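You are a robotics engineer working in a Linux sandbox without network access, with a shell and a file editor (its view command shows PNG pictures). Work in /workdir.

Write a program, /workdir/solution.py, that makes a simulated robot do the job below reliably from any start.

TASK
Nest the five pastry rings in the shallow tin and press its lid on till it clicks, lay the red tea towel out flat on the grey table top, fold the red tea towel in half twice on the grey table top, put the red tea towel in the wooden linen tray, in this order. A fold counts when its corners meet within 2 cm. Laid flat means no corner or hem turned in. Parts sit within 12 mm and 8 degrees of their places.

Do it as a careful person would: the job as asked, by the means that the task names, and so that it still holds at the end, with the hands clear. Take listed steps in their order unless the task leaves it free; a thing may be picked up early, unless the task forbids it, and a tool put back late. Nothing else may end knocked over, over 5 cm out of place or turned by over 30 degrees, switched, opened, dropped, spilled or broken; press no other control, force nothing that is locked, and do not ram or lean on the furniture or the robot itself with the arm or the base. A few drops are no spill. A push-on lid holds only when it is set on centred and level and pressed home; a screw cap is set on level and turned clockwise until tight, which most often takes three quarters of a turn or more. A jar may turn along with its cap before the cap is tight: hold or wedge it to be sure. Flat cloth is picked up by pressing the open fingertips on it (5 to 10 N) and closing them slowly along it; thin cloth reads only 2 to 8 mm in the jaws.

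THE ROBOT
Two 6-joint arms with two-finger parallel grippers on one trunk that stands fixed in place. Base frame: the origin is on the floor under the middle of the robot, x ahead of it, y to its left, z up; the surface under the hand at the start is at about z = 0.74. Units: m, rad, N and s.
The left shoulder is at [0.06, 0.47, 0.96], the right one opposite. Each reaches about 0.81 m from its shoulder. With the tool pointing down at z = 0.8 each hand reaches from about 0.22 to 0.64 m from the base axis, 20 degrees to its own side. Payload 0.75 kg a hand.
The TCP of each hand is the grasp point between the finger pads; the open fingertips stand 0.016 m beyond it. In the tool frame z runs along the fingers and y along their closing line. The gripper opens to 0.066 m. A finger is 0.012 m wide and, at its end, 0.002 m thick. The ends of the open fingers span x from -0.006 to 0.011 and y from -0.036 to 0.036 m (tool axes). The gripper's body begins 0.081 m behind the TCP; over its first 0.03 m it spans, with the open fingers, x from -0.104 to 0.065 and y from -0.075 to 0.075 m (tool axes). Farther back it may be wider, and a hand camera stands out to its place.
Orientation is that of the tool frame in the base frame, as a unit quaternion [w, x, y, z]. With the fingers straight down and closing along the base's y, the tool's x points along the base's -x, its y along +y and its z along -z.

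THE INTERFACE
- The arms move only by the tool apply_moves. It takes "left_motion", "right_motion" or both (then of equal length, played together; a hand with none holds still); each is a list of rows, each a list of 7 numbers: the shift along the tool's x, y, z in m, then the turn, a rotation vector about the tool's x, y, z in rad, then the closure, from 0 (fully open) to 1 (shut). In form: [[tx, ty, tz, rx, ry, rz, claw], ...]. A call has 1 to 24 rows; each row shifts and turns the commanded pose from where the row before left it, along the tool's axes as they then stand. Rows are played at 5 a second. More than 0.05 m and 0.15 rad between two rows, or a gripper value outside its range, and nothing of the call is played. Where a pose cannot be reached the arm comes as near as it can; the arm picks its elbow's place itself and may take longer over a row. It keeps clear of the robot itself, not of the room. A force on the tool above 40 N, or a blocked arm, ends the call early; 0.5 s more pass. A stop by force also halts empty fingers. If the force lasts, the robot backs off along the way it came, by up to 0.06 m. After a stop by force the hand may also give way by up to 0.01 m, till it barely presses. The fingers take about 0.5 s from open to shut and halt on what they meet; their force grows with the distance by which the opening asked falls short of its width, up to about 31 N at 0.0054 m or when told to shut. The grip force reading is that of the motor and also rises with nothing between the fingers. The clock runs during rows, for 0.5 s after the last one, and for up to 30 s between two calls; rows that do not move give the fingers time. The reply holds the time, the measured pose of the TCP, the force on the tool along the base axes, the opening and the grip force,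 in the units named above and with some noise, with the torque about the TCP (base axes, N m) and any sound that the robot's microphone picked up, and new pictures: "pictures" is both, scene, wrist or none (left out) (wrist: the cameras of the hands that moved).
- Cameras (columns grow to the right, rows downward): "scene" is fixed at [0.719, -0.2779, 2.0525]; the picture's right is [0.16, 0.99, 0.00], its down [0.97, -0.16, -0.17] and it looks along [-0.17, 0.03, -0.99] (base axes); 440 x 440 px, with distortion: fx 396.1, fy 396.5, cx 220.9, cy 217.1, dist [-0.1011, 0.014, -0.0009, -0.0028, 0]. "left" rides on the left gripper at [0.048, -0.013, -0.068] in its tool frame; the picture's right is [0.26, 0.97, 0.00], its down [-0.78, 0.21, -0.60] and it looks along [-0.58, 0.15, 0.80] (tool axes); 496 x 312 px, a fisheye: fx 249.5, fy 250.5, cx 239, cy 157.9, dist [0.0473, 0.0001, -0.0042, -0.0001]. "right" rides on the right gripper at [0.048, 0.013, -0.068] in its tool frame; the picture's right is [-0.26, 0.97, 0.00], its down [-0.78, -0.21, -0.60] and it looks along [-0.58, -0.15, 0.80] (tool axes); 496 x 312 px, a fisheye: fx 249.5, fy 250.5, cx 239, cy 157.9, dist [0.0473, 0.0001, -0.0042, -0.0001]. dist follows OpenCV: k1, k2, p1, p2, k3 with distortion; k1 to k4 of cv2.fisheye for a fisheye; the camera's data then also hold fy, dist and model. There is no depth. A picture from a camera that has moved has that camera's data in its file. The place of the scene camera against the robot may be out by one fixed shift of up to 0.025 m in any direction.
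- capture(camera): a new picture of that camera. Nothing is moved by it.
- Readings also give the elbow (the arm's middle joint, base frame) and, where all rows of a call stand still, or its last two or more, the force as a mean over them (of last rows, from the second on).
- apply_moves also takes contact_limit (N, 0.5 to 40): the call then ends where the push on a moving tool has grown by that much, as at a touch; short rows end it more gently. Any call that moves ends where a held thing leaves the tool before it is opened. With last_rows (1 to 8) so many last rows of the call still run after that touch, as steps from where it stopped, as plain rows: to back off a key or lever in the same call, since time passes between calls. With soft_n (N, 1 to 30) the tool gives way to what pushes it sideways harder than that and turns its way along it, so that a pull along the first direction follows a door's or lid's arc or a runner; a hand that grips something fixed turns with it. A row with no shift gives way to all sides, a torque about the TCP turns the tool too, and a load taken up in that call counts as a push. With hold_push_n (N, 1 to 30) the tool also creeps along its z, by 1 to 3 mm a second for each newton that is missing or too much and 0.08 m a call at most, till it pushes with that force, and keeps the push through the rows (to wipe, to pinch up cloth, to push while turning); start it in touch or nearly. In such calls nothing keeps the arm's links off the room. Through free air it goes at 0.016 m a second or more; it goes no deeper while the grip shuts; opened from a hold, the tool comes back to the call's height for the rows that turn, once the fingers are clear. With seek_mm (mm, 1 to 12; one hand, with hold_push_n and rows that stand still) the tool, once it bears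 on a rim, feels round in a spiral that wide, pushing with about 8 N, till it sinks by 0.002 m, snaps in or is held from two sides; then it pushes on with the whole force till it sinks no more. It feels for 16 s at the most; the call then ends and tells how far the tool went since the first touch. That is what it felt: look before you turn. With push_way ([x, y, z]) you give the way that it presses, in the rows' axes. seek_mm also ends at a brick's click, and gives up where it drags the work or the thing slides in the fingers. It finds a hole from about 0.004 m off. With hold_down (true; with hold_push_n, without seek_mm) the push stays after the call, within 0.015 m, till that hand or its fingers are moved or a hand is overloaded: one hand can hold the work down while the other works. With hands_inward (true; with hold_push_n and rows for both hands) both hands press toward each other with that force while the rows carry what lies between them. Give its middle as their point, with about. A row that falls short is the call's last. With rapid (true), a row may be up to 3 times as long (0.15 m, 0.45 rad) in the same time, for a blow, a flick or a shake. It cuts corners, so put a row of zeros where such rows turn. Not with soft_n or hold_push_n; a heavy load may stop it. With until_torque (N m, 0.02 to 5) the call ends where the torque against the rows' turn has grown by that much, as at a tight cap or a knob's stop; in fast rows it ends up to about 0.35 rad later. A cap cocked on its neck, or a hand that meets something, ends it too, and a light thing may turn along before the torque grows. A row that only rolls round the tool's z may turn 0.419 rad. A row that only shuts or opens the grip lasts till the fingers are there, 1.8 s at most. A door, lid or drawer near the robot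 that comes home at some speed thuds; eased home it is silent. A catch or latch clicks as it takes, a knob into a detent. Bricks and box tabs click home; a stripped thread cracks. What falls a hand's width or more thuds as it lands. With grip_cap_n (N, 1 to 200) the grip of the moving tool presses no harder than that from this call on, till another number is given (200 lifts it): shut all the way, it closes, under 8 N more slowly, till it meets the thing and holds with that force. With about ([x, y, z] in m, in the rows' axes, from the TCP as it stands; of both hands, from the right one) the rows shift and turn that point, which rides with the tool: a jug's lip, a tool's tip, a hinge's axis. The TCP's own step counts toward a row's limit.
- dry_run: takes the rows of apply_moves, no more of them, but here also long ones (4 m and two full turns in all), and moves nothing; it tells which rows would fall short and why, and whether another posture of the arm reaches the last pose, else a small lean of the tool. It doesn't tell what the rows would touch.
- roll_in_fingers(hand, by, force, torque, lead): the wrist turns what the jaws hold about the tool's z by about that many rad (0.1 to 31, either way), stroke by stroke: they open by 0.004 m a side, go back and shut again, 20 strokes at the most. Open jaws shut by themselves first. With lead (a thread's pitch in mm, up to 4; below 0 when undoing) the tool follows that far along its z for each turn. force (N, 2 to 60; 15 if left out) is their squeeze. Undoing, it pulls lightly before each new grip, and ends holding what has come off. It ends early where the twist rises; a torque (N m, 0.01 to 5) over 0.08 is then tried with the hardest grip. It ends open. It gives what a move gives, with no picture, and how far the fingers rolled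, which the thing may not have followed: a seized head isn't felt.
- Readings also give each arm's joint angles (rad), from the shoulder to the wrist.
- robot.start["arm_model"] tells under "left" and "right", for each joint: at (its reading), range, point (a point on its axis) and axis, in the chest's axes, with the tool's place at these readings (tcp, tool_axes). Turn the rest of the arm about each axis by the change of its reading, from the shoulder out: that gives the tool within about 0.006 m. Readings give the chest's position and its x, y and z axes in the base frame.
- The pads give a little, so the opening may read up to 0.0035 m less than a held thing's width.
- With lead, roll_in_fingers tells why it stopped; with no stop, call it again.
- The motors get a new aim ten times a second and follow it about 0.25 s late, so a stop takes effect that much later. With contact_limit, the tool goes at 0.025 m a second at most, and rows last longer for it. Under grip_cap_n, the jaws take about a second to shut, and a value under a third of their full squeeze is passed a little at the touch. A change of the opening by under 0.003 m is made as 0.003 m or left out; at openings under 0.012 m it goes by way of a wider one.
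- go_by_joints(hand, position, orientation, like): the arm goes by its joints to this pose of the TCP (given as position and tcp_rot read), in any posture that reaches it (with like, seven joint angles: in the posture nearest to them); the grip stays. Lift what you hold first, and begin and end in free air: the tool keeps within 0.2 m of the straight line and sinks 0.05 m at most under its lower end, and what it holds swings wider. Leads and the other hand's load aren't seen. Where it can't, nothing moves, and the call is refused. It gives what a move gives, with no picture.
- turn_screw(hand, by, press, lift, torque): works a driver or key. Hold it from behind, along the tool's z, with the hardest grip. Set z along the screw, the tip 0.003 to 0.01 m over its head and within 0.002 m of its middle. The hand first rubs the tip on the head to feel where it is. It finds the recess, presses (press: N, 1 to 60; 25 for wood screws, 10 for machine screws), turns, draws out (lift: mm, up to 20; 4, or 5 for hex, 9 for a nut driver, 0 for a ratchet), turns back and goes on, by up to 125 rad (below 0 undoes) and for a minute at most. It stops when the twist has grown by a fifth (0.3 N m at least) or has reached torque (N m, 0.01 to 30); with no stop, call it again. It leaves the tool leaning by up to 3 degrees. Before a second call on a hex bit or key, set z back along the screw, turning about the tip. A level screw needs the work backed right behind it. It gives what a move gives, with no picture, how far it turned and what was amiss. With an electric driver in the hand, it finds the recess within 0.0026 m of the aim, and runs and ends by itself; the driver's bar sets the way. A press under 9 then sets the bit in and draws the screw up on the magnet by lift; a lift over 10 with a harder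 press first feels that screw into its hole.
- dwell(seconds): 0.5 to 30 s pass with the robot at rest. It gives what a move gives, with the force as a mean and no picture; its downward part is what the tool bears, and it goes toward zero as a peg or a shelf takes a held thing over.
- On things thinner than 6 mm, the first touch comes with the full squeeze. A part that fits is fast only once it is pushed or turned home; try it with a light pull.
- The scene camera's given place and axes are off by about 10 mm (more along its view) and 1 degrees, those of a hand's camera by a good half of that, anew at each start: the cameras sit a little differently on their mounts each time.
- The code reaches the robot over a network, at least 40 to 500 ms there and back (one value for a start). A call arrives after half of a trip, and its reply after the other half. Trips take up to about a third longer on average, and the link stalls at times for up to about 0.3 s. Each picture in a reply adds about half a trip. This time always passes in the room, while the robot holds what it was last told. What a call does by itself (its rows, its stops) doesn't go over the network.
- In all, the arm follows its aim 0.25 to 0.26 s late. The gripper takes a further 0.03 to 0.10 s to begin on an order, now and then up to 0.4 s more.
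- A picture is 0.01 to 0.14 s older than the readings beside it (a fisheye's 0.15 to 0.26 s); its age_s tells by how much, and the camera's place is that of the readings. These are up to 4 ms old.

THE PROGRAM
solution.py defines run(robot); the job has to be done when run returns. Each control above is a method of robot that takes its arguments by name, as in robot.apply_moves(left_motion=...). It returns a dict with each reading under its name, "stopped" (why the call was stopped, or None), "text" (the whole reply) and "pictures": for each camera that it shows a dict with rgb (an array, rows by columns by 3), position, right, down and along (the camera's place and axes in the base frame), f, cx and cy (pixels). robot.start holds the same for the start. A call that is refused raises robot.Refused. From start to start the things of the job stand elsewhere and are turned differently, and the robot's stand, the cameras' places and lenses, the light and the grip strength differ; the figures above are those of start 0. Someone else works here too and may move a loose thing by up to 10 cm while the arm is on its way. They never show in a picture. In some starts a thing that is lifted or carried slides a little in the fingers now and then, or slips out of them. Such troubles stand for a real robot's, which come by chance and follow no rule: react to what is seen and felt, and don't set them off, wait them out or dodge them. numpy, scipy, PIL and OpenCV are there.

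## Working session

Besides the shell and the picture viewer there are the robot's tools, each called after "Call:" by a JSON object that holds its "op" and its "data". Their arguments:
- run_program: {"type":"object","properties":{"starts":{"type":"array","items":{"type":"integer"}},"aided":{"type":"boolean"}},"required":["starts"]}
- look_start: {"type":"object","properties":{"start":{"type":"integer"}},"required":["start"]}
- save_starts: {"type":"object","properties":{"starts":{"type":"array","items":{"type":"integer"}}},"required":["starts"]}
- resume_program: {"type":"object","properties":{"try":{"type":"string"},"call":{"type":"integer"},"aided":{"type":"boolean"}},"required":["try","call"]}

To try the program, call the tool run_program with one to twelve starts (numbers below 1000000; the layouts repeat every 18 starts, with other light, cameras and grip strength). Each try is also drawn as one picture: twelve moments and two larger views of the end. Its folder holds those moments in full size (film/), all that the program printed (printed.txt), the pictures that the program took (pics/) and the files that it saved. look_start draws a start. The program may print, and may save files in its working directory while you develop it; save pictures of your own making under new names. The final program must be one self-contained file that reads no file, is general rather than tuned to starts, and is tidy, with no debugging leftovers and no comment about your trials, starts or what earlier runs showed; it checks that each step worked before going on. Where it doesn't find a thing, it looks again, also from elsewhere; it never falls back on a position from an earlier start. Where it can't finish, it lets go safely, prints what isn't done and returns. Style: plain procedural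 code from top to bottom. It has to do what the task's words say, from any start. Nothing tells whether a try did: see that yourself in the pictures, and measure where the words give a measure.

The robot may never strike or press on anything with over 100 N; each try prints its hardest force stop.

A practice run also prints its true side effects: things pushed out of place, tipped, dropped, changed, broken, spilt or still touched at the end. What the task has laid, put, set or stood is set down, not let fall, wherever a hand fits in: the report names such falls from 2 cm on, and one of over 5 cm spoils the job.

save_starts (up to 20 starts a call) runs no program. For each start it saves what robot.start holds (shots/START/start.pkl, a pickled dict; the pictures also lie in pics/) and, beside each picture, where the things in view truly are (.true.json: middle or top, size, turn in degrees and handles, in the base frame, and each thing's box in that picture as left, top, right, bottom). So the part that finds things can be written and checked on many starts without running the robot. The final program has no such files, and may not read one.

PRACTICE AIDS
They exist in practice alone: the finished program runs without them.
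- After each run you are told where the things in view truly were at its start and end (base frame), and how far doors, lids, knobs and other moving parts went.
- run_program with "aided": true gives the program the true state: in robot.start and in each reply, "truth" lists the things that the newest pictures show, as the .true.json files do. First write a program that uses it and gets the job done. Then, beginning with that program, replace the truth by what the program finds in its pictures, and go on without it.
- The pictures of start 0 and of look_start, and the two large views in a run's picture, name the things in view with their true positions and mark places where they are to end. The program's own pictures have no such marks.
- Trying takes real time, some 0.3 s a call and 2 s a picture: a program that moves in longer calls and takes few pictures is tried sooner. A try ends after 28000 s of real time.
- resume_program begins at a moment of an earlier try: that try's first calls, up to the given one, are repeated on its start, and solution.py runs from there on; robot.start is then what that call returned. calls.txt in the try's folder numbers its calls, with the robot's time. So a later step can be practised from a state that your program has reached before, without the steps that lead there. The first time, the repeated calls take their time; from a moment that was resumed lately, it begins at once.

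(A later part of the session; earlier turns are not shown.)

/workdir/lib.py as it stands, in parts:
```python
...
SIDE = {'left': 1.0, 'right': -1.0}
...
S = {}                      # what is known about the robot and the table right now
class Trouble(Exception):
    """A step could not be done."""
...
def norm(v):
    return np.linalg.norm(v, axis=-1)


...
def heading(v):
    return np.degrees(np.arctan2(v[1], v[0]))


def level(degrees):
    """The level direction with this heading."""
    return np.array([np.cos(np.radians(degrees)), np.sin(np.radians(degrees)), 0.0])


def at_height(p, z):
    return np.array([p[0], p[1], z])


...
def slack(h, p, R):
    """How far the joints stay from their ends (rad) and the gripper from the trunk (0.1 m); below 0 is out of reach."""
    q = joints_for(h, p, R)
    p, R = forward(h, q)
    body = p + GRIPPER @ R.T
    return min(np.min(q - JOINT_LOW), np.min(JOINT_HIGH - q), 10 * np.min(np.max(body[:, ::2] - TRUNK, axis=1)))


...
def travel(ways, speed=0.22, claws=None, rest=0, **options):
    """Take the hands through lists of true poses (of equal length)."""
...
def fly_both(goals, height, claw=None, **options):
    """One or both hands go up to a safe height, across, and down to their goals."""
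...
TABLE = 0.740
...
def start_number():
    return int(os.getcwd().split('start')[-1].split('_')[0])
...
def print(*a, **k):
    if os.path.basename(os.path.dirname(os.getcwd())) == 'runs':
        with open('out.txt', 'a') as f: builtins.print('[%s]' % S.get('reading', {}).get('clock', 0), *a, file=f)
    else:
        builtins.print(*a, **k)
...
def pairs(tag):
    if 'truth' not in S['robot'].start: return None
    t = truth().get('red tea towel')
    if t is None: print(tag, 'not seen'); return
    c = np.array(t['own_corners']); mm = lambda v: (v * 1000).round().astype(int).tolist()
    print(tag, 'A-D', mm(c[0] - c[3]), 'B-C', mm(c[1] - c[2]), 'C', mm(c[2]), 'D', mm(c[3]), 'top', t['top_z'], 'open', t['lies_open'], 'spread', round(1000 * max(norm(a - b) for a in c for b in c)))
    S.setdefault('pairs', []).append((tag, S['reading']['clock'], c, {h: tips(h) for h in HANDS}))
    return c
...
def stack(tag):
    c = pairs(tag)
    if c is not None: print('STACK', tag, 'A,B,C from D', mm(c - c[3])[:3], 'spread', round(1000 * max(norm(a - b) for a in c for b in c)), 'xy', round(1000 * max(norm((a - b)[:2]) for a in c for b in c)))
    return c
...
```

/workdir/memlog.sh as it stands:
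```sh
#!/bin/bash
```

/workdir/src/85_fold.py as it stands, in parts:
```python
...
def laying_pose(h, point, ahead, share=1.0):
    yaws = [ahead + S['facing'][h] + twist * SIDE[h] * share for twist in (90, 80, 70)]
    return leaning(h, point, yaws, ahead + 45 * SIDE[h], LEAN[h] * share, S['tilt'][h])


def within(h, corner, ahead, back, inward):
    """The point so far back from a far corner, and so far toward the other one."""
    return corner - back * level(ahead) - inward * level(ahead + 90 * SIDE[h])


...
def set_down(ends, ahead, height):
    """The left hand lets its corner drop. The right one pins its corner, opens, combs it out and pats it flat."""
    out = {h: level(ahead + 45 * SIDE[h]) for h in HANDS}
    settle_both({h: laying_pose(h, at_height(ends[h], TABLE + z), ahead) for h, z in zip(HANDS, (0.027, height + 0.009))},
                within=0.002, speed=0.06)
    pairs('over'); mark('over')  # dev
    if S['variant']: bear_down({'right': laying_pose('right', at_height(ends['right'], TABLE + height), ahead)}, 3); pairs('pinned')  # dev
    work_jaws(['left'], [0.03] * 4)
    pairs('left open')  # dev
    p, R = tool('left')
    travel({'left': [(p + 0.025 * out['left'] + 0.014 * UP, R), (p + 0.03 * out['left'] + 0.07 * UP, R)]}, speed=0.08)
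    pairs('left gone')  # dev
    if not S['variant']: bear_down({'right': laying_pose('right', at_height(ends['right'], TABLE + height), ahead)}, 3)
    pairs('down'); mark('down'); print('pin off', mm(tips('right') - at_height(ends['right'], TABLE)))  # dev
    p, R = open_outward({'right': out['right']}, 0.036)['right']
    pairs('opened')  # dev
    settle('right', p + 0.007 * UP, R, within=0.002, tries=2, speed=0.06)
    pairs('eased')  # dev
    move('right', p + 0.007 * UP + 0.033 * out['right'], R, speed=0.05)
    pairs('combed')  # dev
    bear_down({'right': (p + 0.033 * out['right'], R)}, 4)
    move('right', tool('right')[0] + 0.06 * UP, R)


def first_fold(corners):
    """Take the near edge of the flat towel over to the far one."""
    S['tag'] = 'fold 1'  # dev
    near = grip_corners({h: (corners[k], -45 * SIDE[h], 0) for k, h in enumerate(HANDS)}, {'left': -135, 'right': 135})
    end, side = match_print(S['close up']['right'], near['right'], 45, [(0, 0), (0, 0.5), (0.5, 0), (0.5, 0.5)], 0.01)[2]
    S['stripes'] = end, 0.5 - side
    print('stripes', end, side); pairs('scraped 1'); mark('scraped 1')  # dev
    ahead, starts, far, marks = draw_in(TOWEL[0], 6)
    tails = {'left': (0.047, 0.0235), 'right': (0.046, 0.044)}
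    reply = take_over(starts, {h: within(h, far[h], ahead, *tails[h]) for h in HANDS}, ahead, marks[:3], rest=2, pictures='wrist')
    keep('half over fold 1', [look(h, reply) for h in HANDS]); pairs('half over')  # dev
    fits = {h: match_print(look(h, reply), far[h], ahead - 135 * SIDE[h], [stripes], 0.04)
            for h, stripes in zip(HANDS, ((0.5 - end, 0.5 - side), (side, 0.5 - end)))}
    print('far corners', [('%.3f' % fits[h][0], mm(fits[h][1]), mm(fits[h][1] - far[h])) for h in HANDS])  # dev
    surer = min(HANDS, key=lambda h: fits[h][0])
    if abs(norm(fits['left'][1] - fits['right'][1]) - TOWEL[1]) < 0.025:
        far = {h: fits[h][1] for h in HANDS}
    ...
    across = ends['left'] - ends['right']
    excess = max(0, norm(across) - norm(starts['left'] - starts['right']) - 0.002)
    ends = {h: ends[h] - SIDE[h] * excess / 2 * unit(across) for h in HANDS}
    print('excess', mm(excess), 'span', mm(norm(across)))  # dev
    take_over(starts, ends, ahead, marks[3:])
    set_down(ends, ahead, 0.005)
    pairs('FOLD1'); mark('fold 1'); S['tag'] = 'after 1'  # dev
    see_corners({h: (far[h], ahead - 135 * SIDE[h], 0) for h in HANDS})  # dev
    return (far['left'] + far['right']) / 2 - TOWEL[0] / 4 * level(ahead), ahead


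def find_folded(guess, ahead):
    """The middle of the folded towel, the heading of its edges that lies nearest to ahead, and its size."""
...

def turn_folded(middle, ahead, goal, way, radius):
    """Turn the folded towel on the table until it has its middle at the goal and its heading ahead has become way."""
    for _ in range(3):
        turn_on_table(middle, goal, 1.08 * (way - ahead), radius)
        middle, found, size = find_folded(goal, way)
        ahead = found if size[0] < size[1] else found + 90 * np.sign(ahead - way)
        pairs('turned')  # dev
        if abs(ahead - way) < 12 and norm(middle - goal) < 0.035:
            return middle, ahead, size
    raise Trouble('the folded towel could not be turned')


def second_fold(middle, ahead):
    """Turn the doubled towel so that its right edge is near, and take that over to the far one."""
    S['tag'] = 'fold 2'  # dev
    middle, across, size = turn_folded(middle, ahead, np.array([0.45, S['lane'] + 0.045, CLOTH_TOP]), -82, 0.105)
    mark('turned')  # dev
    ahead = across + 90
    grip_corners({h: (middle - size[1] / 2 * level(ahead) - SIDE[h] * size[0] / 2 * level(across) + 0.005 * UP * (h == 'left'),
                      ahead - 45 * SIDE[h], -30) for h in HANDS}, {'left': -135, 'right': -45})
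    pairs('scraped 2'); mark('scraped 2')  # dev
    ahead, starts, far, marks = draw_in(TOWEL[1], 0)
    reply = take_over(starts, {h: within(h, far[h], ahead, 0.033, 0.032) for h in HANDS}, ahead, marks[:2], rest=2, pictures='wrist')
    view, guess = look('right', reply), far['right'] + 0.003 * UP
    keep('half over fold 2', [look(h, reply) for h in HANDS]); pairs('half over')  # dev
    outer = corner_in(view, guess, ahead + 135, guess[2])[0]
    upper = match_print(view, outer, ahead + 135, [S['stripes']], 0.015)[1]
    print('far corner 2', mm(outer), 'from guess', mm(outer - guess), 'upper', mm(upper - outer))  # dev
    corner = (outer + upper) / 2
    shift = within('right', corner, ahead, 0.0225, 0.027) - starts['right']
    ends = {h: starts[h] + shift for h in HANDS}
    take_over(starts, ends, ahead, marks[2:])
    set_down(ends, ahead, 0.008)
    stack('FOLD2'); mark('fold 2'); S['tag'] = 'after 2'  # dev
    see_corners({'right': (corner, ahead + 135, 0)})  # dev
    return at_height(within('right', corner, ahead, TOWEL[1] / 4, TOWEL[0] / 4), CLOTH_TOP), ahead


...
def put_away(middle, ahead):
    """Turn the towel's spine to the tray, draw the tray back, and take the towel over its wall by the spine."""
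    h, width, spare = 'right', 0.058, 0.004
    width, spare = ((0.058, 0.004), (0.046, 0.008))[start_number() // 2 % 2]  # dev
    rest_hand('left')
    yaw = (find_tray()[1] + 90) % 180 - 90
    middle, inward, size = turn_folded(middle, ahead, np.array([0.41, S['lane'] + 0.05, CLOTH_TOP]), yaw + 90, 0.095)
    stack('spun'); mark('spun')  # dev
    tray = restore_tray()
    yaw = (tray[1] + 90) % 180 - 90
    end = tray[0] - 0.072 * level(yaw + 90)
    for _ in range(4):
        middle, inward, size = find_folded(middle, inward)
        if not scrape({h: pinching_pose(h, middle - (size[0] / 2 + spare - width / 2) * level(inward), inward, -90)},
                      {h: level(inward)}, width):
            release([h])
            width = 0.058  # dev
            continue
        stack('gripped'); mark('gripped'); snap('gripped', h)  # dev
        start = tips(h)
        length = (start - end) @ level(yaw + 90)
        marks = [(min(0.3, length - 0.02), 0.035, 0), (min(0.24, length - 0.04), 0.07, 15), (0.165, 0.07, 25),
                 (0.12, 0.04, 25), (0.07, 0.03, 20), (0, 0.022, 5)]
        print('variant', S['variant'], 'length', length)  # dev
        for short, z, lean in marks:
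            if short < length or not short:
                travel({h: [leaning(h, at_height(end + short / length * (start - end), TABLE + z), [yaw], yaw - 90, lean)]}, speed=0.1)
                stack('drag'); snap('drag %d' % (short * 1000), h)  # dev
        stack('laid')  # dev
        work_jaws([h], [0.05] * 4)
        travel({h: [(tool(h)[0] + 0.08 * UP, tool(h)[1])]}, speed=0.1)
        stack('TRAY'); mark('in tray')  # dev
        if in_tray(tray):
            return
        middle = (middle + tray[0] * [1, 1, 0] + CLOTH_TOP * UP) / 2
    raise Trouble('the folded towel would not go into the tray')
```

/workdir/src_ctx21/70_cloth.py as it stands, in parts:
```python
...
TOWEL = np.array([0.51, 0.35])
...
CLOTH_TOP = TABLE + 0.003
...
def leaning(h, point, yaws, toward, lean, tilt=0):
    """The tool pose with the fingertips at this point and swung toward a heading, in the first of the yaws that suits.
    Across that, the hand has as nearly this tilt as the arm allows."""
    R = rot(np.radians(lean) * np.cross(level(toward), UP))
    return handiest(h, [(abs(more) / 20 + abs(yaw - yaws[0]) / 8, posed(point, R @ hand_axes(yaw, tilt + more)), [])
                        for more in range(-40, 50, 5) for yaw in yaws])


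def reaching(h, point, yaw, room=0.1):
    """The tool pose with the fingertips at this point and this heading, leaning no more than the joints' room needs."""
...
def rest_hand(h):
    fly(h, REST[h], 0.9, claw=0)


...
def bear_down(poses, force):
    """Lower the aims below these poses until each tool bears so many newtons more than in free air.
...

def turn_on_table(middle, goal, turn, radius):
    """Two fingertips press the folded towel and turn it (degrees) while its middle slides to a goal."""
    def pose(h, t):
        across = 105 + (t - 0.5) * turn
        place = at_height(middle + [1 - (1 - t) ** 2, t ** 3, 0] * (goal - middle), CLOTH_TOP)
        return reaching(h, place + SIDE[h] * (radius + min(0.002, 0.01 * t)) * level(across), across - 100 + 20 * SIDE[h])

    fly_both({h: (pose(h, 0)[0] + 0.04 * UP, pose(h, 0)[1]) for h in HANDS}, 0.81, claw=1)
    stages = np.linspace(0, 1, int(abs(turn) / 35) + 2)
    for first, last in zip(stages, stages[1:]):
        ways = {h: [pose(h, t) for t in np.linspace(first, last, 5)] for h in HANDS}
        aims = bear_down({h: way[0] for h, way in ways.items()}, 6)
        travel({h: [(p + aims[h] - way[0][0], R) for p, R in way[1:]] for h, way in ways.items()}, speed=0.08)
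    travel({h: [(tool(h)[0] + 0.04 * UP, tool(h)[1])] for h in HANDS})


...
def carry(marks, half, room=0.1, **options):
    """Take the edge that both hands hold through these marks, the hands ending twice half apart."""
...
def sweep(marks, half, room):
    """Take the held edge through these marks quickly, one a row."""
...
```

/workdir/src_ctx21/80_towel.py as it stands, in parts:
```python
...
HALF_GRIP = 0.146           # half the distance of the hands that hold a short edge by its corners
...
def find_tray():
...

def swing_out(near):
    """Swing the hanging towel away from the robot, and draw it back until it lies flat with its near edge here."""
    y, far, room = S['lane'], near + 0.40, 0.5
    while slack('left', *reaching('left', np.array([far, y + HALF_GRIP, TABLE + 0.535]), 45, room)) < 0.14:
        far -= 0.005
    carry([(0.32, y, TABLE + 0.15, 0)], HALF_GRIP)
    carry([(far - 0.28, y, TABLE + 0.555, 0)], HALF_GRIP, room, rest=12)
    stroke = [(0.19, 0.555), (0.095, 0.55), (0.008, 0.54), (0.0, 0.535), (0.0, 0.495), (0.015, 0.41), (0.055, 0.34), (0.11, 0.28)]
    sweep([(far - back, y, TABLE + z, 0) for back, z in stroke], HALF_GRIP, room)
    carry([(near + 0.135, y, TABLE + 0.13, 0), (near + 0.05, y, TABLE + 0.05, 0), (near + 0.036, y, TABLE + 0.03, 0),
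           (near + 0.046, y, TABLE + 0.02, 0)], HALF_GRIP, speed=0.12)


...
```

```bash
cd /workdir && cat exp/dev.py exp/full.py exp/e76.py build.sh; cat t143.py; cat src/10_base.py src/20_motion.py
```

```text
# ---- development harness
import pickle, time, os
np.set_printoptions(precision=4, suppress=True, linewidth=200)
LOG = []
_call = call
def call(control, **arguments):
    if S['reading']['clock'] > S.get('limit', 1e9): raise RuntimeError('time limit')
    S.setdefault('heard', '')
    reply = _call(control, **arguments)
    if reply.get('heard'): print('HEARD', reply['heard'])
    if control != 'capture':
        S['n'] = S.get('n', 0) + 1
    LOG.append(dict(control=control, n=S.get('n', 0), r={k: v for k, v in reply.items() if k != 'text'}, cmd=dict(S['command']), claw=dict(S['claw']), tag=S.get('tag', '')))
    return reply
def save(name='state'):
    pickle.dump({k: v for k, v in S.items() if k != 'robot'}, open(name + '.pkl', 'wb'))
    print('saved', name, 'at call', S.get('n'), 'clock', S['reading']['clock'])
def savelog():
    pickle.dump(LOG, open('log.pkl', 'wb'))
def restore(robot, path):
    S.update(pickle.load(open(path, 'rb')))
    S['robot'] = robot
    S['reading'] = {**S['reading'], **robot.start}
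def show(h, p=None, tag=''):
    P, R = tool(h)
    r = S['reading']
    print(tag, h, r['clock'], 'at', P, '' if p is None else 'err %s' % np.round((P - p) * 1000, 1), 'F', r[h + '_contact_force'], 'gap', gap(h), r[h + '_grip_force'])
def truth():
    r = call('capture', camera='scene')
    return {t['name']: t for t in r['truth']}
def start_number():
    return int(os.getcwd().split('start')[-1].split('_')[0])
def quick(robot):
    begin(robot)
    path = '/workdir/cal/%d.pkl' % start_number()
    if os.path.exists(path):
        S.update(pickle.load(open(path, 'rb')))
        return False
    S['views'] = survey()
    pickle.dump({k: S[k] for k in ('errors', 'mount', 'fingers', 'views')}, open(path, 'wb'))
    return True
def towel_truth(tag=''):
    t = truth().get('red tea towel')
    if t is None:
        print(tag, 'towel not in view'); return None
    c = np.array(t['own_corners'])
    print(tag, 'towel', c.round(3).tolist(), 'open', t['lies_open'], 'top', t['top_z'], 'sides', norm(c - np.roll(c, -1, 0)).round(3), {k: v for k, v in t.items() if k not in ('own_corners', 'corners', 'name', 'box', 'lies_open', 'top_z', 'centre')})
    return c
import builtins, sys
def print(*a, **k):
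    if os.path.basename(os.path.dirname(os.getcwd())) == 'runs':
        with open('out.txt', 'a') as f: builtins.print('[%s]' % S.get('reading', {}).get('clock', 0), *a, file=f)
    else:
        builtins.print(*a, **k)
def rejoin(robot, folder):
    restore(robot, '/workdir/runs/%s/state.pkl' % folder)
    log = pickle.load(open('/workdir/runs/%s/log.pkl' % folder, 'rb'))
    entry = [l for l in log if l['control'] != 'capture' and l['r'].get('clock', 0) <= robot.start['clock'] + 0.01][-1]
    S['command'], S['claw'], S['adrift'] = dict(entry['cmd']), dict(entry['claw']), set()
    S['reading'] = {**S['reading'], **entry['r'], **robot.start}
    print('rejoined at', entry['r']['clock'], robot.start['clock'])
def tname(n): return {'tin':'shallow tin','lid':'deep tin lid'}.get(n,n+' pastry ring')
def trace(what, name, pose, score, views, *more):
    T = {t['name']: t for t in S['reading'].get('truth', [])}.get(tname(name))
    print(what, name, 'score %.2f' % score, 'foot', (pose[0] * 1000).round(1), 'tilt %.1f' % degrees_between(pose[1], UP), '' if T is None else 'true %s %s' % (((middle_of(name, pose) - T['centre']) * 1000).round(), T['tilt']), *more)
    S.setdefault('trace', []).append(dict(what=what, name=name, pose=pose, score=score, clock=S['reading']['clock'], others=others_than(name), held=S['held'], views=[{k: v[k] for k in v if k not in ('tint', 'shade', 'free', 'with held', *RINGS)} for v in views]))
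def save(name='state'):
    slim = lambda v: {k: v[k] for k in v if k not in ('tint', 'shade', 'free', 'with held', *RINGS)}
    pickle.dump({k: ([slim(x) for x in v] if k in ('views', 'pics', 'over') else v) for k, v in S.items() if k != 'robot'}, open(name + '.pkl', 'wb'))
    print('saved', name, 'at call', S.get('n'), 'clock', S['reading']['clock'])
def keep_chart(plan, corners=()):
    views = S.get('charted'); views = views if isinstance(views, list) else [views]
    P = plan['points']; best = np.zeros(P.shape[:2]); im = np.zeros(P.shape[:2] + (3,), np.uint8)
    for v in views:
        uv = project(v, P); d = v['place'] - P; w = ((sample(v['free'], uv) > 0.99) + 1e-3) * d[..., 2] / norm(d) ** 3
        m = w > best; im[m] = sample(v['rgb'], uv)[m]; best = np.maximum(best, w)
    im = im[:, :, ::-1].copy(); c = (plan['cloth'] > 0.55).astype(np.uint8)
    im[(c - cv2.erode(c, disc(1))) > 0] = (0, 255, 0)
    for tip, way, sc in corners:
        for an in (way - 45, way + 45):
            cv2.line(im, *[tuple((((q[:2] - P[0, 0, :2]) / plan['step'])[::-1]).round().astype(int).tolist()) for q in (tip, tip + 0.05 * level(an))], (255, 255, 0), 1)
    im = np.ascontiguousarray(im[::-1, ::-1])
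    cv2.putText(im, '%d ' % S['reading']['clock'] + ' '.join('%.2f' % c[2] for c in corners), (3, 14), 0, 0.45, (0, 255, 255), 1)
    S.setdefault('charts', []).append(im)
def prepare(robot):
    quick(robot)
    S['grey'] = {h: table_tint([v for v in S['views'] if v['hand'] == h]) for h in HANDS}
    for v in S['views']: develop(v)
def towel_truth(tag=''):
    if 'truth' not in S['robot'].start: return None
    t = truth().get('red tea towel')
    if t is None:
        print(tag, 'towel not in view'); return None
    c = np.array(t['own_corners'])
    print(tag, 'towel', c.round(3).tolist(), 'open', t['lies_open'], 'top', t['top_z'])
    return c
def skip_rings():
    S['board'] = find_slab(BOARD, S['views'], (0.1, -0.1), (0.7, 0.5))
    import json, glob
    for f in glob.glob('/workdir/shots/%d/pics/*.true.json' % (start_number() % 18)) + glob.glob('/workdir/shots/%d/pics/*.true.json' % (start_number() % 18 + 18)):
        for t in json.load(open(f))['things']:
            if t['name'] == 'shallow tin': S['things']['tin'] = (np.array(t['centre']), UP)
def save(name='state'):
    slim = lambda v: {k: v[k] for k in v if k not in ('tint', 'shade', 'free', 'with held', *RINGS)}
    pickle.dump({k: ([slim(x) for x in v] if k in ('views', 'pics', 'over') else v) for k, v in S.items() if k not in ('robot', 'charted')}, open(name + '.pkl', 'wb'))
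    print('saved', name, 'at call', S.get('n'), 'clock', S['reading']['clock'])
def pairs(tag):
    if 'truth' not in S['robot'].start: return None
    t = truth().get('red tea towel')
    if t is None: print(tag, 'not seen'); return
    c = np.array(t['own_corners']); mm = lambda v: (v * 1000).round().astype(int).tolist()
    print(tag, 'A-D', mm(c[0] - c[3]), 'B-C', mm(c[1] - c[2]), 'C', mm(c[2]), 'D', mm(c[3]), 'top', t['top_z'], 'open', t['lies_open'], 'spread', round(1000 * max(norm(a - b) for a in c for b in c)))
    S.setdefault('pairs', []).append((tag, S['reading']['clock'], c, {h: tips(h) for h in HANDS}))
    return c
def mark(name):
    print('MARK', name, S['reading']['clock'])
import traceback
mm = lambda v: (np.asarray(v) * 1000).round().astype(int).tolist()
def keep(tag, views):
    for v in views: S.setdefault('pics', []).append(dict(v, clock=S['reading']['clock'], tag=tag))
def snap(tag, *hands): keep(tag, [look(h) for h in hands])
def stack(tag):
    c = pairs(tag)
    if c is not None: print('STACK', tag, 'A,B,C from D', mm(c - c[3])[:3], 'spread', round(1000 * max(norm(a - b) for a in c for b in c)), 'xy', round(1000 * max(norm((a - b)[:2]) for a in c for b in c)))
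    return c
def seen(found): return {h: (f[0].round(4).tolist(), round(f[1]), round(float(f[2]), 2)) for h, f in found.items()}
def save(name='state'):
    slim = lambda v: {k: v[k] for k in v if k not in ('tint', 'shade', 'free', 'with held', *RINGS)}
    pickle.dump({k: ([slim(x) for x in v] if k in ('views', 'pics', 'over') else v) for k, v in S.items() if k not in ('robot', 'charted', 'close up')}, open(name + '.pkl', 'wb'))
    print('saved', name, 'at call', S.get('n'), 'clock', S['reading']['clock'])
def keep(tag, views):
    for v in views: S.setdefault('pics', []).append(dict({k: v[k] for k in v if k not in ('tint', 'shade', 'free', 'with held', *RINGS)}, clock=S['reading']['clock'], tag=tag))

def cache_calibration():
    pickle.dump({k: S[k] for k in ('errors', 'mount', 'fingers', 'views')}, open('cal.pkl', 'wb'))
_run = run
def run(robot):
    S['limit'] = 1150; S['variant'] = start_number() % 2; S['pics'] = []
    try:
        _run(robot)
    except Exception:
        print('Error', traceback.format_exc()[-700:])
    save(); savelog()
def run(robot):
    prepare(robot); S['limit'] = 560; S['variant'] = start_number() % 2; S['pics'] = []
    try:
        skip_rings(); S['views'] = []; clear_lane()
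        corners = spread_towel(); mark('flat')
        put_away(*second_fold(*first_fold(corners)))
        print('DONE')
    except Exception:
        print('Error', traceback.format_exc()[-500:])
    save(); savelog()
#!/bin/bash
# build.sh [exp main]  -> solution.py
cd /workdir
if [ -n "$1" ]; then cat src/*.py exp/dev.py "$@" > solution.py; else cat src/*.py | grep -v '# dev$' > solution.py; fi
cat $(ls src/[0-8]*.py) exp/dev.py > lib.py
python3 -m py_compile solution.py
import sys,glob,pickle,re
from lib import *
for d in sorted(glob.glob('runs/%s_start*'%sys.argv[1])):
    if not os.path.exists(d+'/state.pkl'): continue
    st=pickle.load(open(d+'/state.pkl','rb')); P=st.get('pairs',[]); out=open(d+'/out.txt').read()
    ways=[(float(a),float(b)) for a,b in re.findall(r'\[([\d.]+)\] folded .*\] (\S+)',out)]
    s='%s fl%d'%(d[-2:],out.count('flat?'))
    f=lambda v:'%d,%d,%d'%tuple(mm(v))
    for tag,t,c,tp in P:
        if tag=='FOLD1': s+=' |1 A %-10s B %-10s'%(f(c[0]-c[3]),f(c[1]-c[2]))
        if tag in ('FOLD2','TRAY'):
            w=[w for w in ways if w[0]<=t+0.1][-1][1]; a=w+90 if tag=='FOLD2' else w
            M=np.array([level(a),level(a+90),UP])
            s+=' |%s A %-10s B %-10s C %-10s'%(tag[-1],*(f(M@(c[k]-c[3])) for k in range(3)))+' [%d/%d]'%(round(1000*max(norm((p-q)[:2]) for p in c for q in c)),round(1000*max(norm(p-q) for p in c for q in c)))
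    print(s)
"""Nest the pastry rings in the tin, press its lid on, then spread, fold and put away the tea towel."""
import cv2
import numpy as np
from scipy import ndimage, sparse
from scipy.linalg import block_diag
from scipy.optimize import least_squares, minimize
from scipy.sparse.csgraph import connected_components
from scipy.spatial import cKDTree
from scipy.spatial.transform import Rotation

HANDS = ('left', 'right')
SIDE = {'left': 1.0, 'right': -1.0}
UP = np.array([0.0, 0.0, 1.0])
JAW = 0.066                 # widest opening
TIP = 0.016                 # fingertips beyond the TCP
FINGER = [(0.016, -0.002, 0.009, 0.002), (-0.010, -0.008, 0.012, 0.011), (-0.035, -0.014, 0.016, 0.025),
          (-0.055, -0.020, 0.020, 0.050), (-0.068, -0.030, 0.005, 0.050)]   # sections: z, least x, most x, thickness
GRIPPER = np.array([[x, side * y, -0.081] for x, y in ((0.072, 0.04), (0.02, 0.078), (-0.045, 0.05)) for side in (-1, 1)])
TRUNK = np.array([0.162, 0.91])     # front and top of the platform that the arms stand on
UPPER_ARM = np.array([0.05955, 0.0, 0.3])
FOREARM = 0.3
WRIST = 0.1998
JOINT_LOW = np.array([-2.9, -1.7, 0.25, -2.9, 0.25, -2.9])
JOINT_HIGH = np.array([2.9, 1.195, 3.0, 2.9, 2.15, 2.9])
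MID_POSTURE = np.array([0.7, 0.4, 1.4, 0.0, 1.4, 0.7])

S = {}                      # what is known about the robot and the table right now


class Trouble(Exception):
    """A step could not be done."""


class Slip(Trouble):
    """The towel has left the fingers."""


# ---------------------------------------------------------------- geometry

def unit(v):
    v = np.asarray(v, float)
    return v / np.maximum(np.linalg.norm(v, axis=-1, keepdims=True), 1e-12)


def norm(v):
    return np.linalg.norm(v, axis=-1)


def rot(v):
    return cv2.Rodrigues(np.asarray(v, float))[0]


def rotvec(R):
    return Rotation.from_matrix(R).as_rotvec()


def rot_z(a):
    c, s = np.cos(a), np.sin(a)
    return np.array([[c, -s, 0], [s, c, 0], [0, 0, 1.0]])


def rot_y(a):
    c, s = np.cos(a), np.sin(a)
    return np.array([[c, 0, s], [0, 1.0, 0], [-s, 0, c]])


def swing(a, b):
    """The smallest turn that takes direction a to direction b."""
    axis = np.cross(a, b)
    return rot(unit(axis) * np.arctan2(norm(axis), np.dot(a, b)))


def degrees_between(a, b):
    return np.degrees(np.arccos(np.clip(unit(a) @ unit(b), -1, 1)))


def heading(v):
    return np.degrees(np.arctan2(v[1], v[0]))


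def level(degrees):
    """The level direction with this heading."""
    return np.array([np.cos(np.radians(degrees)), np.sin(np.radians(degrees)), 0.0])


def at_height(p, z):
    return np.array([p[0], p[1], z])


def hand_axes(yaw=0.0, tilt=0.0, roll=0.0):
    """Fingers down and camera facing heading yaw; tilt swings the fingertips forward (degrees)."""
    return rot_z(np.radians(yaw)) @ rot_y(-np.radians(tilt)) @ rot([np.radians(roll), 0, 0]) @ np.diag([-1.0, 1.0, -1.0])


# ---------------------------------------------------------------- arm model

def shoulder(h):
    return np.array([0.06, 0.47 * SIDE[h], 0.96])


def forward(h, q):
    """Tool pose of the ideal arm at joint angles q."""
    s = -SIDE[h]
    upper = rot_z(s * q[0]) @ rot_y(q[1])
    fore = upper @ rot_y(q[2])
    R = fore @ rot_z(s * q[3]) @ rot_y(q[4]) @ rot_z(s * q[5])
    return shoulder(h) + upper @ UPPER_ARM + FOREARM * fore[:, 2] + WRIST * R[:, 2], R


def inverse(h, p, R):
    """Joint angles of the ideal arm, elbow up; the arm is stretched toward a pose that is too far."""
    s = -SIDE[h]
    w = p - WRIST * R[:, 2] - shoulder(h)
    turn = np.arctan2(w[1], w[0])
    length, crook = norm(UPPER_ARM), np.arctan2(UPPER_ARM[0], UPPER_ARM[2])
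    bend = np.arccos(np.clip((w @ w - length ** 2 - FOREARM ** 2) / (2 * length * FOREARM), -1, 1))
    lean = np.arctan2(np.hypot(w[0], w[1]), w[2]) - np.arctan2(FOREARM * np.sin(bend), length + FOREARM * np.cos(bend))
    M = (rot_z(turn) @ rot_y(lean + bend)).T @ R
    return np.array([s * turn, lean - crook, bend + crook, s * np.arctan2(M[1, 2], M[0, 2]),
                     np.arccos(np.clip(M[2, 2], -1, 1)), s * np.arctan2(M[2, 1], -M[2, 0])])


def true_tool(h, q, errors):
    """Tool pose at read joint angles q. errors: joint zeros, camera mount, arm base, joint gains (6 each)."""
    p, R = forward(h, q + errors[:6] + errors[18:24] * (q - MID_POSTURE))
    B = rot(errors[15:18])
    return shoulder(h) + errors[12:15] + B @ (p - shoulder(h)), B @ R


def true_camera(h, q, errors):
    p, R = true_tool(h, q, errors)
    place, axes = S['mount'][h]
    return p + R @ (place + errors[6:9]), R @ rot(errors[9:12]) @ axes


def joints_for(h, p, R):
    """The joint readings at which the tool truly has this pose."""
    e = S['errors'][h]
    B = rot(e[15:18])
    q = inverse(h, shoulder(h) + B.T @ (p - shoulder(h) - e[12:15]), B.T @ R)
    return (q - e[:6] + e[18:24] * MID_POSTURE) / (1 + e[18:24])


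def slack(h, p, R):
    """How far the joints stay from their ends (rad) and the gripper from the trunk (0.1 m); below 0 is out of reach."""
    q = joints_for(h, p, R)
    p, R = forward(h, q)
    body = p + GRIPPER @ R.T
    return min(np.min(q - JOINT_LOW), np.min(JOINT_HIGH - q), 10 * np.min(np.max(body[:, ::2] - TRUNK, axis=1)))


def read_pose(h):
    w, x, y, z = S['reading'][h + '_tcp_rot']
    return np.array(S['reading'][h + '_position'], float), Rotation.from_quat([x, y, z, w]).as_matrix()


def read_joints(h):
    return inverse(h, *read_pose(h))


def tool(h):
    """Where the tool truly is."""
    return true_tool(h, read_joints(h), S['errors'][h])


def gap(h):
    return S['reading'][h + '_finger_gap']


# ---------------------------------------------------------------- moving

def call(control, **arguments):
    reply = getattr(S['robot'], control)(**arguments)
    S['reading'] = {**S['reading'], **reply}
    S['heard'] += str(reply.get('heard') or '')
    return reply


def play(paths, claws=None, pictures=None, **options):
    """Send the hands through lists of commanded poses, one pose a row. Returns the last reply."""
    count = len(next(iter(paths.values())))
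    for first in range(0, count, 24):
        motions = {}
        for h, poses in paths.items():
            rows = []
            for k in range(first, min(first + 24, count)):
                (p0, R0), (p, R) = S['command'][h], poses[k]
                if claws and h in claws:
                    S['claw'][h] = float(np.clip(claws[h][k], 0, 1))
                rows.append([float(v) for v in (*(R0.T @ (p - p0)), *rotvec(R0.T @ R), S['claw'][h])])
                S['command'][h] = (p, R)
            motions[h + '_motion'] = rows
        if pictures and first + 24 >= count:
            options['pictures'] = pictures
        reply = call('apply_moves', **motions, **options)
        if reply['stopped'] or 'out of reach' in reply['text']:
            print('a move fell short:', reply['stopped'] or [reply[k] for k in reply if 'out of reach' in k])  # dev
            for h in paths:
                S['command'][h] = read_pose(h)
                S['adrift'].add(h)
            break
    return reply


def between(a, b, t):
    return a[0] + t * (b[0] - a[0]), a[1] @ rot(t * rotvec(a[1].T @ b[1]))


def eased(courses, speed, spin=0.6):
    """Rows along routes of commanded poses, with a soft start and end so that the arm does not overshoot."""
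    cost = np.max([[max(norm(b[0] - a[0]) / speed, norm(rotvec(a[1].T @ b[1])) / spin,
                        abs(inverse(h, *b)[2] - inverse(h, *a)[2]) / spin, 1e-6)
                    for a, b in zip(route, route[1:])] for h, route in courses.items()], axis=0)
    marks = np.r_[0, np.cumsum(cost)] / 0.2
    for count in range(1, 400):
        k = np.arange(count)
        pace = np.minimum(1.0, np.minimum((k + 1) / 2.5, ((count - k) / 4.0) ** 1.5))
        if pace.sum() >= marks[-1]:
            break
    places = np.interp(np.cumsum(pace) / pace.sum() * marks[-1], marks, np.arange(len(marks)))
    index = np.minimum(places.astype(int), len(cost) - 1)
    return {h: [between(route[i], route[i + 1], t - i) for i, t in zip(index, places)] for h, route in courses.items()}


def friction_lead(h, q, ways):
    """How far the command must lie beyond q for the joints to get there, moving these ways (-1 to 1)."""
    load = 1.0 + 2.6 * np.sin(q[1]) + 1.0 * np.sin(q[1] + q[2])
    rising = np.array([-0.006, -0.008 * load, -0.008, -0.006, -0.007, -0.006])
    sinking = np.array([0.006, 0.007, 0.012, 0.006, 0.007, 0.006])
    share = (np.clip(ways, -1, 1) + 1) / 2
    learned = S['lead'][h]
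    return (1 - share) * (rising + learned[0]) + share * (sinking + learned[1])


def travel(ways, speed=0.22, claws=None, rest=0, **options):
    """Take the hands through lists of true poses (of equal length)."""
    courses, ends = {}, {}
    for h, poses in ways.items():
        before, last = read_joints(h), tool(h)
        courses[h] = [S['command'][h]]
        for pose in poses:
            q = joints_for(h, *pose)
            share = min(1.0, 0.03 / max(norm(pose[0] - last[0]), 0.2 * norm(rotvec(last[1].T @ pose[1])), 1e-6))
            near = before if share == 1.0 else joints_for(h, *between(pose, last, share))
            way = np.clip((q - near) / 0.0012, -1, 1)
            courses[h].append(forward(h, q + friction_lead(h, q, way)))
            before, last = q, pose
        ends[h] = (q, way)
    paths = {h: path + path[-1:] * rest for h, path in eased(courses, speed).items()}
    count = len(next(iter(paths.values())))
    reply = play(paths, {h: [c] * count for h, c in (claws or {}).items()}, **options)
    S['last aim'] = ends
    return reply


def move(h, p, R, claw=None, **options):
    return travel({h: [(np.asarray(p, float), R)]}, claws=None if claw is None else {h: claw}, **options)


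def learn_friction(h):
    """Take what the last move through free air left over into the lead of later ones."""
    q, way = S['last aim'][h]
    miss = np.clip(q - read_joints(h), -0.012, 0.012) * (np.abs(way) > 0.9)
    S['lead'][h] += np.array([np.where(way < 0, 0.7, 0.3), np.where(way > 0, 0.7, 0.3)]) * miss
    S['lead'][h] = np.clip(S['lead'][h], -0.025, 0.025)


def settle_both(poses, within=0.0015, tries=2, **options):
    """Move one or both hands through free air, then take up what the joints' friction has left over."""
    for _ in range(tries):
        reply = travel({h: [pose] for h, pose in poses.items()}, **{'speed': 0.1, **options})
        for h in poses:
            learn_friction(h)
        if all(norm(tool(h)[0] - p) < within for h, (p, R) in poses.items()):
            break
    return reply


def settle(h, p, R, within=0.0008, tries=3, **options):
    return settle_both({h: (p, R)}, within, tries, **options)


def resync(h):
    """Bring the robot's aim and ours together again after a move that fell short."""
    p, R = read_pose(h)
    x, y, z, w = Rotation.from_matrix(R).as_quat()
    try:
        call('go_by_joints', hand=h, position=p.tolist(), orientation=[w, x, y, z])
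    except S['robot'].Refused:
        pass
    S['command'][h] = (p, R)
    S['adrift'].discard(h)


def raised(pose, height):
    return at_height(pose[0], max(pose[0][2], height)), pose[1]


def routes(starts, goals):
    """Poses from start to goal for each hand, straight in the joints so that none passes its end, and without a dip."""
    ends = {h: (joints_for(h, *starts[h]), joints_for(h, *goals[h])) for h in goals}
    steps = np.linspace(0, 1, int(max(np.abs(b - a).max() for a, b in ends.values()) / 0.15) + 2)[1:]
    return {h: [raised(true_tool(h, a + t * (b - a), S['errors'][h]), min(starts[h][0][2], goals[h][0][2])) for t in steps]
            for h, (a, b) in ends.items()}


def fly_both(goals, height, claw=None, **options):
    """One or both hands go up to a safe height, across, and down to their goals."""
    for h in S['adrift'] & set(goals):
        resync(h)
    starts = {h: raised(tool(h), height) for h in goals}
    across = routes(starts, {h: raised(goal, height) for h, goal in goals.items()})
    up = int(any(starts[h][0][2] > tool(h)[0][2] + 0.003 for h in goals))
    down = int(any(p[2] < height for p, _ in goals.values()))
    return travel({h: [starts[h]] * up + across[h] + [goals[h]] * down for h in goals},
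                  claws=None if claw is None else {h: claw for h in goals}, **options)


def fly(h, goal, height, claw=None, **options):
    return fly_both({h: goal}, height, claw, **options)


def handiest(h, choices, hindrance=None):
    """Of choices (cost, pose, more places to be reached with its axes), the pose that suits the arm best."""
    best = (np.inf, None)
    for cost, (p, R), places in sorted(choices, key=lambda choice: choice[0]):
        if cost >= best[0]:
            break
        room = min(slack(h, place, R) for place in (p, *places))
        cost += 15 * max(0.0, 0.14 - room) + 50 * max(0.0, 0.04 - room)
        if cost < best[0] and room > 0:
            best = min(best, (cost + (hindrance(p, R) if hindrance else 0), (p, R)), key=lambda choice: choice[0])
    if best[1] is None:
        raise Trouble('a place is out of reach')
    return best[1]


def claw_for(width):
    return 1 - min(width, JAW) / JAW


def jaws(widths, rows=3, **options):
    """Open or shut the fingers gradually while the hands stay."""
    claws = {h: list(np.linspace(S['claw'][h], claw_for(w), rows + 1)[1:]) + [claw_for(w)] for h, w in widths.items()}
    return play({h: [S['command'][h]] * (rows + 1) for h in widths}, claws, **options)


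def begin(robot):
    S.update(robot=robot, reading=dict(robot.start), adrift=set(), heard='', held=None, things={}, drawn=0.0)
    S['command'] = {h: read_pose(h) for h in HANDS}
    S['claw'] = {h: claw_for(gap(h)) for h in HANDS}
    S['errors'] = {h: np.zeros(24) for h in HANDS}
    S['lead'] = {h: np.zeros((2, 6)) for h in HANDS}
```

```bash
cd /workdir && pkill -f memlog.sh; cp -r src src_ctx22 && python3 - <<'E'
import re
p='src/80_towel.py'; s=open(p).read()
old=s[s.index('def swing_out'):s.index("    carry([(near + 0.135")]
new='''def swing_out(near):
    """Swing the hanging towel away from the robot, and draw it back until it lies flat with its near edge here."""
    y, far, room, aside = S['lane'], near + 0.40, 0.5, 0.0
    while slack('left', *reaching('left', np.array([far, y + aside + HALF_GRIP, TABLE + 0.535]), 45, room)) < 0.22:
        far, aside = (far, aside + 0.005) if aside < 0.02 else (far - 0.005, aside)
    carry([(0.32, y, TABLE + 0.15, 0)], HALF_GRIP)
    carry([(far - 0.28, y + aside, TABLE + 0.555, 0)], HALF_GRIP, room, rest=12)
    stroke = [(0.19, 0.555), (0.095, 0.55), (0.008, 0.54), (0.0, 0.535), (0.0, 0.495), (0.015, 0.41), (0.055, 0.34), (0.11, 0.28)]
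    sweep([(far - back, y + aside, TABLE + z, 0) for back, z in stroke], HALF_GRIP, room)
'''
s=s.replace(old,new); open(p,'w').write(s)

p='src/70_cloth.py'; s=open(p).read()
old=s[s.index('def turn_on_table'):s.index("    fly_both({h: (pose(h, 0)[0] + 0.04")]
new='''def turn_on_table(middle, goal, turn, line, radius):
    """Two fingertips press the folded towel on a line through its middle, and turn it while that slides to a goal."""
    def pose(h, t):
        across = line + t * turn
        place = at_height(middle + [1 - (1 - t) ** 2, t ** 3, 0] * (goal - middle), CLOTH_TOP)
        return reaching(h, place + SIDE[h] * (radius + min(0.002, 0.01 * t)) * level(across), across - 100 + 20 * SIDE[h])

'''
s=s.replace(old,new); open(p,'w').write(s)

p='src/85_fold.py'; s=open(p).read()
s=s.replace("""    if S['variant']: bear_down({'right': laying_pose('right', at_height(ends['right'], TABLE + height), ahead)}, 3); pairs('pinned')  # dev
""","""    bear_down({'right': laying_pose('right', at_height(ends['right'], TABLE + height), ahead)}, 3)
    pairs('pinned')  # dev
""")
s=s.replace("""    if not S['variant']: bear_down({'right': laying_pose('right', at_height(ends['right'], TABLE + height), ahead)}, 3)
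""","")
s=s.replace('"""The left hand lets its corner drop. The right one pins its corner, opens, combs it out and pats it flat."""','"""The right hand pins its corner while the left one lets go; then it opens, combs its corner out and pats it flat."""')
old=s[s.index('def turn_folded'):s.index("def second_fold")]
new='''def check_fold(guess, ahead, size):
    """The middle and the heading of a towel that should now be folded to this size."""
    middle, ahead, found = find_folded(guess, ahead)
    if np.abs(found - size).max() > 0.07:
        raise Trouble('the towel did not fold in half')
    return middle, ahead


def turn_folded(middle, ahead, goal, way, slant, radius):
    """Turn the folded towel on the table until its heading ahead has become way, and bring its middle near a goal.
    The fingertips press it so far from its middle, on a line that slants by so much from that heading."""
    for _ in range(3):
        turn_on_table(middle, goal, 1.08 * (way - ahead), np.clip(ahead + slant, 50, 160), radius)
        middle, found, size = find_folded(goal, way)
        ahead = found if size[0] < size[1] else found + 90 * np.sign(ahead - way)
        pairs('turned')  # dev
        if abs(ahead - way) < 12 and norm(middle - goal) < 0.035 + 0.035 * (way > 0):
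            return middle, ahead, size
    raise Trouble('the folded towel could not be turned')


'''
s=s.replace(old,new)
s=s.replace("CLOTH_TOP]), -82, 0.105)","CLOTH_TOP]), -82, 149, 0.105)")
s=s.replace("    return (far['left'] + far['right']) / 2 - TOWEL[0] / 4 * level(ahead), ahead","    return check_fold((far['left'] + far['right']) / 2 - TOWEL[0] / 4 * level(ahead), ahead, TOWEL * [0.5, 1])")
s=s.replace("    return at_height(within('right', corner, ahead, TOWEL[1] / 4, TOWEL[0] / 4), CLOTH_TOP), ahead","    return check_fold(at_height(within('right', corner, ahead, TOWEL[1] / 4, TOWEL[0] / 4), CLOTH_TOP), ahead, TOWEL[::-1] / 2)")
s=s.replace("0.0225, 0.027) - starts","0.0225, 0.023) - starts")
s=s.replace("""    width, spare = ((0.058, 0.004), (0.046, 0.008))[start_number() // 2 % 2]  # dev
    rest_hand('left')
    yaw = (find_tray()[1] + 90) % 180 - 90
    middle, inward, size = turn_folded(middle, ahead, np.array([0.41, S['lane'] + 0.05, CLOTH_TOP]), yaw + 90, 0.095)
""","""    way = np.clip((find_tray()[1] + 90) % 180, 80, 100)
    middle, inward, size = turn_folded(middle, ahead, np.array([0.41, S['lane'] + 0.05, CLOTH_TOP]), way, 52, 0.095)
""")
s=s.replace("            width = 0.058  # dev\n","")
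old=s[s.index("        print('variant', S['variant']"):s.index("        stack('laid')")]
new='''        travel({h: [leaning(h, at_height(end + short / length * (start - end), TABLE + z), [yaw], yaw - 90, lean)
                    for short, z, lean in marks if short < length or not short]}, speed=0.1)
'''
s=s.replace(old,new)
open(p,'w').write(s)
E
grep -n "def put_away" -A42 src/85_fold.py; diff <(sed -n '/def put_away/,$p' src_ctx21/85_fold.py) <(sed -n '/def put_away/,$p' src/85_fold.py); cat t140.py; python3 t143.py 128
```

```text
181:def put_away(middle, ahead):
182-    """Turn the towel's spine to the tray, draw the tray back, and take the towel over its wall by the spine."""
183-    h, width, spare = 'right', 0.058, 0.004
184-    way = np.clip((find_tray()[1] + 90) % 180, 80, 100)
185-    middle, inward, size = turn_folded(middle, ahead, np.array([0.41, S['lane'] + 0.05, CLOTH_TOP]), way, 52, 0.095)
186-    stack('spun'); mark('spun')  # dev
187-    tray = restore_tray()
188-    yaw = (tray[1] + 90) % 180 - 90
189-    end = tray[0] - 0.072 * level(yaw + 90)
190-    for _ in range(4):
191-        middle, inward, size = find_folded(middle, inward)
192-        if not scrape({h: pinching_pose(h, middle - (size[0] / 2 + spare - width / 2) * level(inward), inward, -90)},
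193-                      {h: level(inward)}, width):
194-            release([h])
195-            continue
196-        stack('gripped'); mark('gripped'); snap('gripped', h)  # dev
197-        start = tips(h)
198-        length = (start - end) @ level(yaw + 90)
199-        marks = [(min(0.3, length - 0.02), 0.035, 0), (min(0.24, length - 0.04), 0.07, 15), (0.165, 0.07, 25),
200-                 (0.12, 0.04, 25), (0.07, 0.03, 20), (0, 0.022, 5)]
201-        travel({h: [leaning(h, at_height(end + short / length * (start - end), TABLE + z), [yaw], yaw - 90, lean)
202-                    for short, z, lean in marks if short < length or not short]}, speed=0.1)
203-        stack('laid')  # dev
204-        work_jaws([h], [0.05] * 4)
205-        travel({h: [(tool(h)[0] + 0.08 * UP, tool(h)[1])]}, speed=0.1)
206-        stack('TRAY'); mark('in tray')  # dev
207-        if in_tray(tray):
208-            return
209-        middle = (middle + tray[0] * [1, 1, 0] + CLOTH_TOP * UP) / 2
210-    raise Trouble('the folded towel would not go into the tray')
3,7c3,5
<     h, width = 'right', 0.058
<     width = (0.042, 0.032)[S['variant']]  # dev
<     rest_hand('left')
<     yaw = (find_tray()[1] + 90) % 180 - 90
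<     middle, inward, size = turn_folded(middle, ahead, np.array([0.41, S['lane'] + 0.05, CLOTH_TOP]), yaw + 90, 0.095)
---
>     h, width, spare = 'right', 0.058, 0.004
>     way = np.clip((find_tray()[1] + 90) % 180, 80, 100)
>     middle, inward, size = turn_folded(middle, ahead, np.array([0.41, S['lane'] + 0.05, CLOTH_TOP]), way, 52, 0.095)
14c12
<         if not scrape({h: pinching_pose(h, middle - (size[0] / 2 + 0.004 - width / 2) * level(inward), inward, -90)},
---
>         if not scrape({h: pinching_pose(h, middle - (size[0] / 2 + spare - width / 2) * level(inward), inward, -90)},
17d14
<             width = 0.058  # dev
24d20
<         print('variant', S['variant'], 'length', length)  # dev
import sys,glob,pickle,re
from lib import *
# layers relative to D, in the quarter's frame (ahead = away from the spine, left = toward the crease)
for d in sorted(glob.glob('runs/%s_start*'%sys.argv[1])):
    if not os.path.exists(d+'/state.pkl'): continue
    st=pickle.load(open(d+'/state.pkl','rb')); P=st.get('pairs',[]); out=open(d+'/out.txt').read()
    ways=[(float(a),float(b)) for a,b in re.findall(r'\[([\d.]+)\] folded .*\] (\S+)',out)]
    t2=[p[1] for p in P if p[0]=='FOLD2']
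    if not t2: continue
    print(d[5:])
    for tag,t,c,tp in P:
        if tag in sys.argv[2].split(',') and t>t2[0]-15:
            w=[w for w in ways if w[0]<=t+0.1][-1][1]
            a=w+90 if t<=t2[0] else w
            M=np.array([level(a),level(a+90),UP])
            print('  %-8s'%tag,'A %-15s B %-15s C %-15s'%tuple(mm(M@(c[k]-c[3])) for k in range(3)),'xy',round(1000*max(norm((p-q)[:2]) for p in c for q in c)),'D',mm(c[3]),'tip',mm(tp['right']))
38 fl1 |1 A -14,2,17   B -9,13,13   |2 A 11,5,3     B 7,-4,6     C 1,15,12    [20/21] |Y A 0,4,3      B -6,-6,4    C -16,13,12  [21/24]
61 fl1 |1 A 5,-4,1     B 0,20,12    |2 A 0,-7,1     B -1,-18,3   C 5,10,33    [29/42]
62 fl1 |1 A -8,4,10    B -15,23,11  |2 A 6,5,5      B -8,5,4     C 5,6,7      [14/14] |Y A -1,4,7     B -20,5,3    C -9,1,5     [21/21]
63 fl1 |1 A -8,2,13    B -14,34,24  |2 A 8,2,0      B 11,-4,2    C 6,14,12    [18/21] |Y A 8,3,3      B 10,-2,5    C -6,15,10   [23/24]
64 fl1 |1 A -8,2,13    B -7,33,21   |2 A 7,0,2      B 8,-9,3     C 8,4,6      [13/13] |Y A 4,3,4      B 7,-6,6     C -7,-1,8    [15/15]
65 fl1 |1 A -11,2,14   B -7,25,17   |2 A 8,4,3      B 13,-5,8    C 14,12,6    [19/20] |Y A 10,3,0     B 12,-5,3    C -1,1,4     [14/14]
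66 fl1 |1 A -18,0,16   B -24,15,10  |2 A 7,11,3     B 31,34,0    C 26,14,6    [46/46] |Y A -1,10,4    B 10,45,12   C -2,10,19   [46/48]
67 fl1 |1 A -15,0,14   B -13,21,11  |2 A 7,9,5      B 2,7,10     C 3,13,11    [13/17] |Y A 2,6,3      B 1,6,11     C -15,5,6    [17/18]
69 fl1 |1 A -5,-6,19   B -5,13,12   |2 A 3,-3,1     B 15,-12,3   C 14,-5,4    [19/19] |Y A -3,-5,1    B 9,-20,0    C -5,-22,2   [23/23]
70 fl1 |1 A -9,-1,13   B -16,25,19  |2 A 6,5,5      B 15,0,8     C 11,14,8    [18/20] |Y A -1,6,2     B 7,3,4      C -11,6,7    [18/18]
71 fl2 |1 A -13,2,14   B -9,13,12   |2 A 6,7,4      B 8,3,7      C 9,8,7      [12/14]
72 fl5
```

```bash
cd /workdir && sed -i "s/tails = {'left': (0.047, 0.0235), 'right': (0.046, 0.044)}/tails = {'left': (0.046, 0.025), 'right': (0.050, 0.044)}/" src/85_fold.py && ./build.sh exp/e76.py
```

```text
(no output)
```

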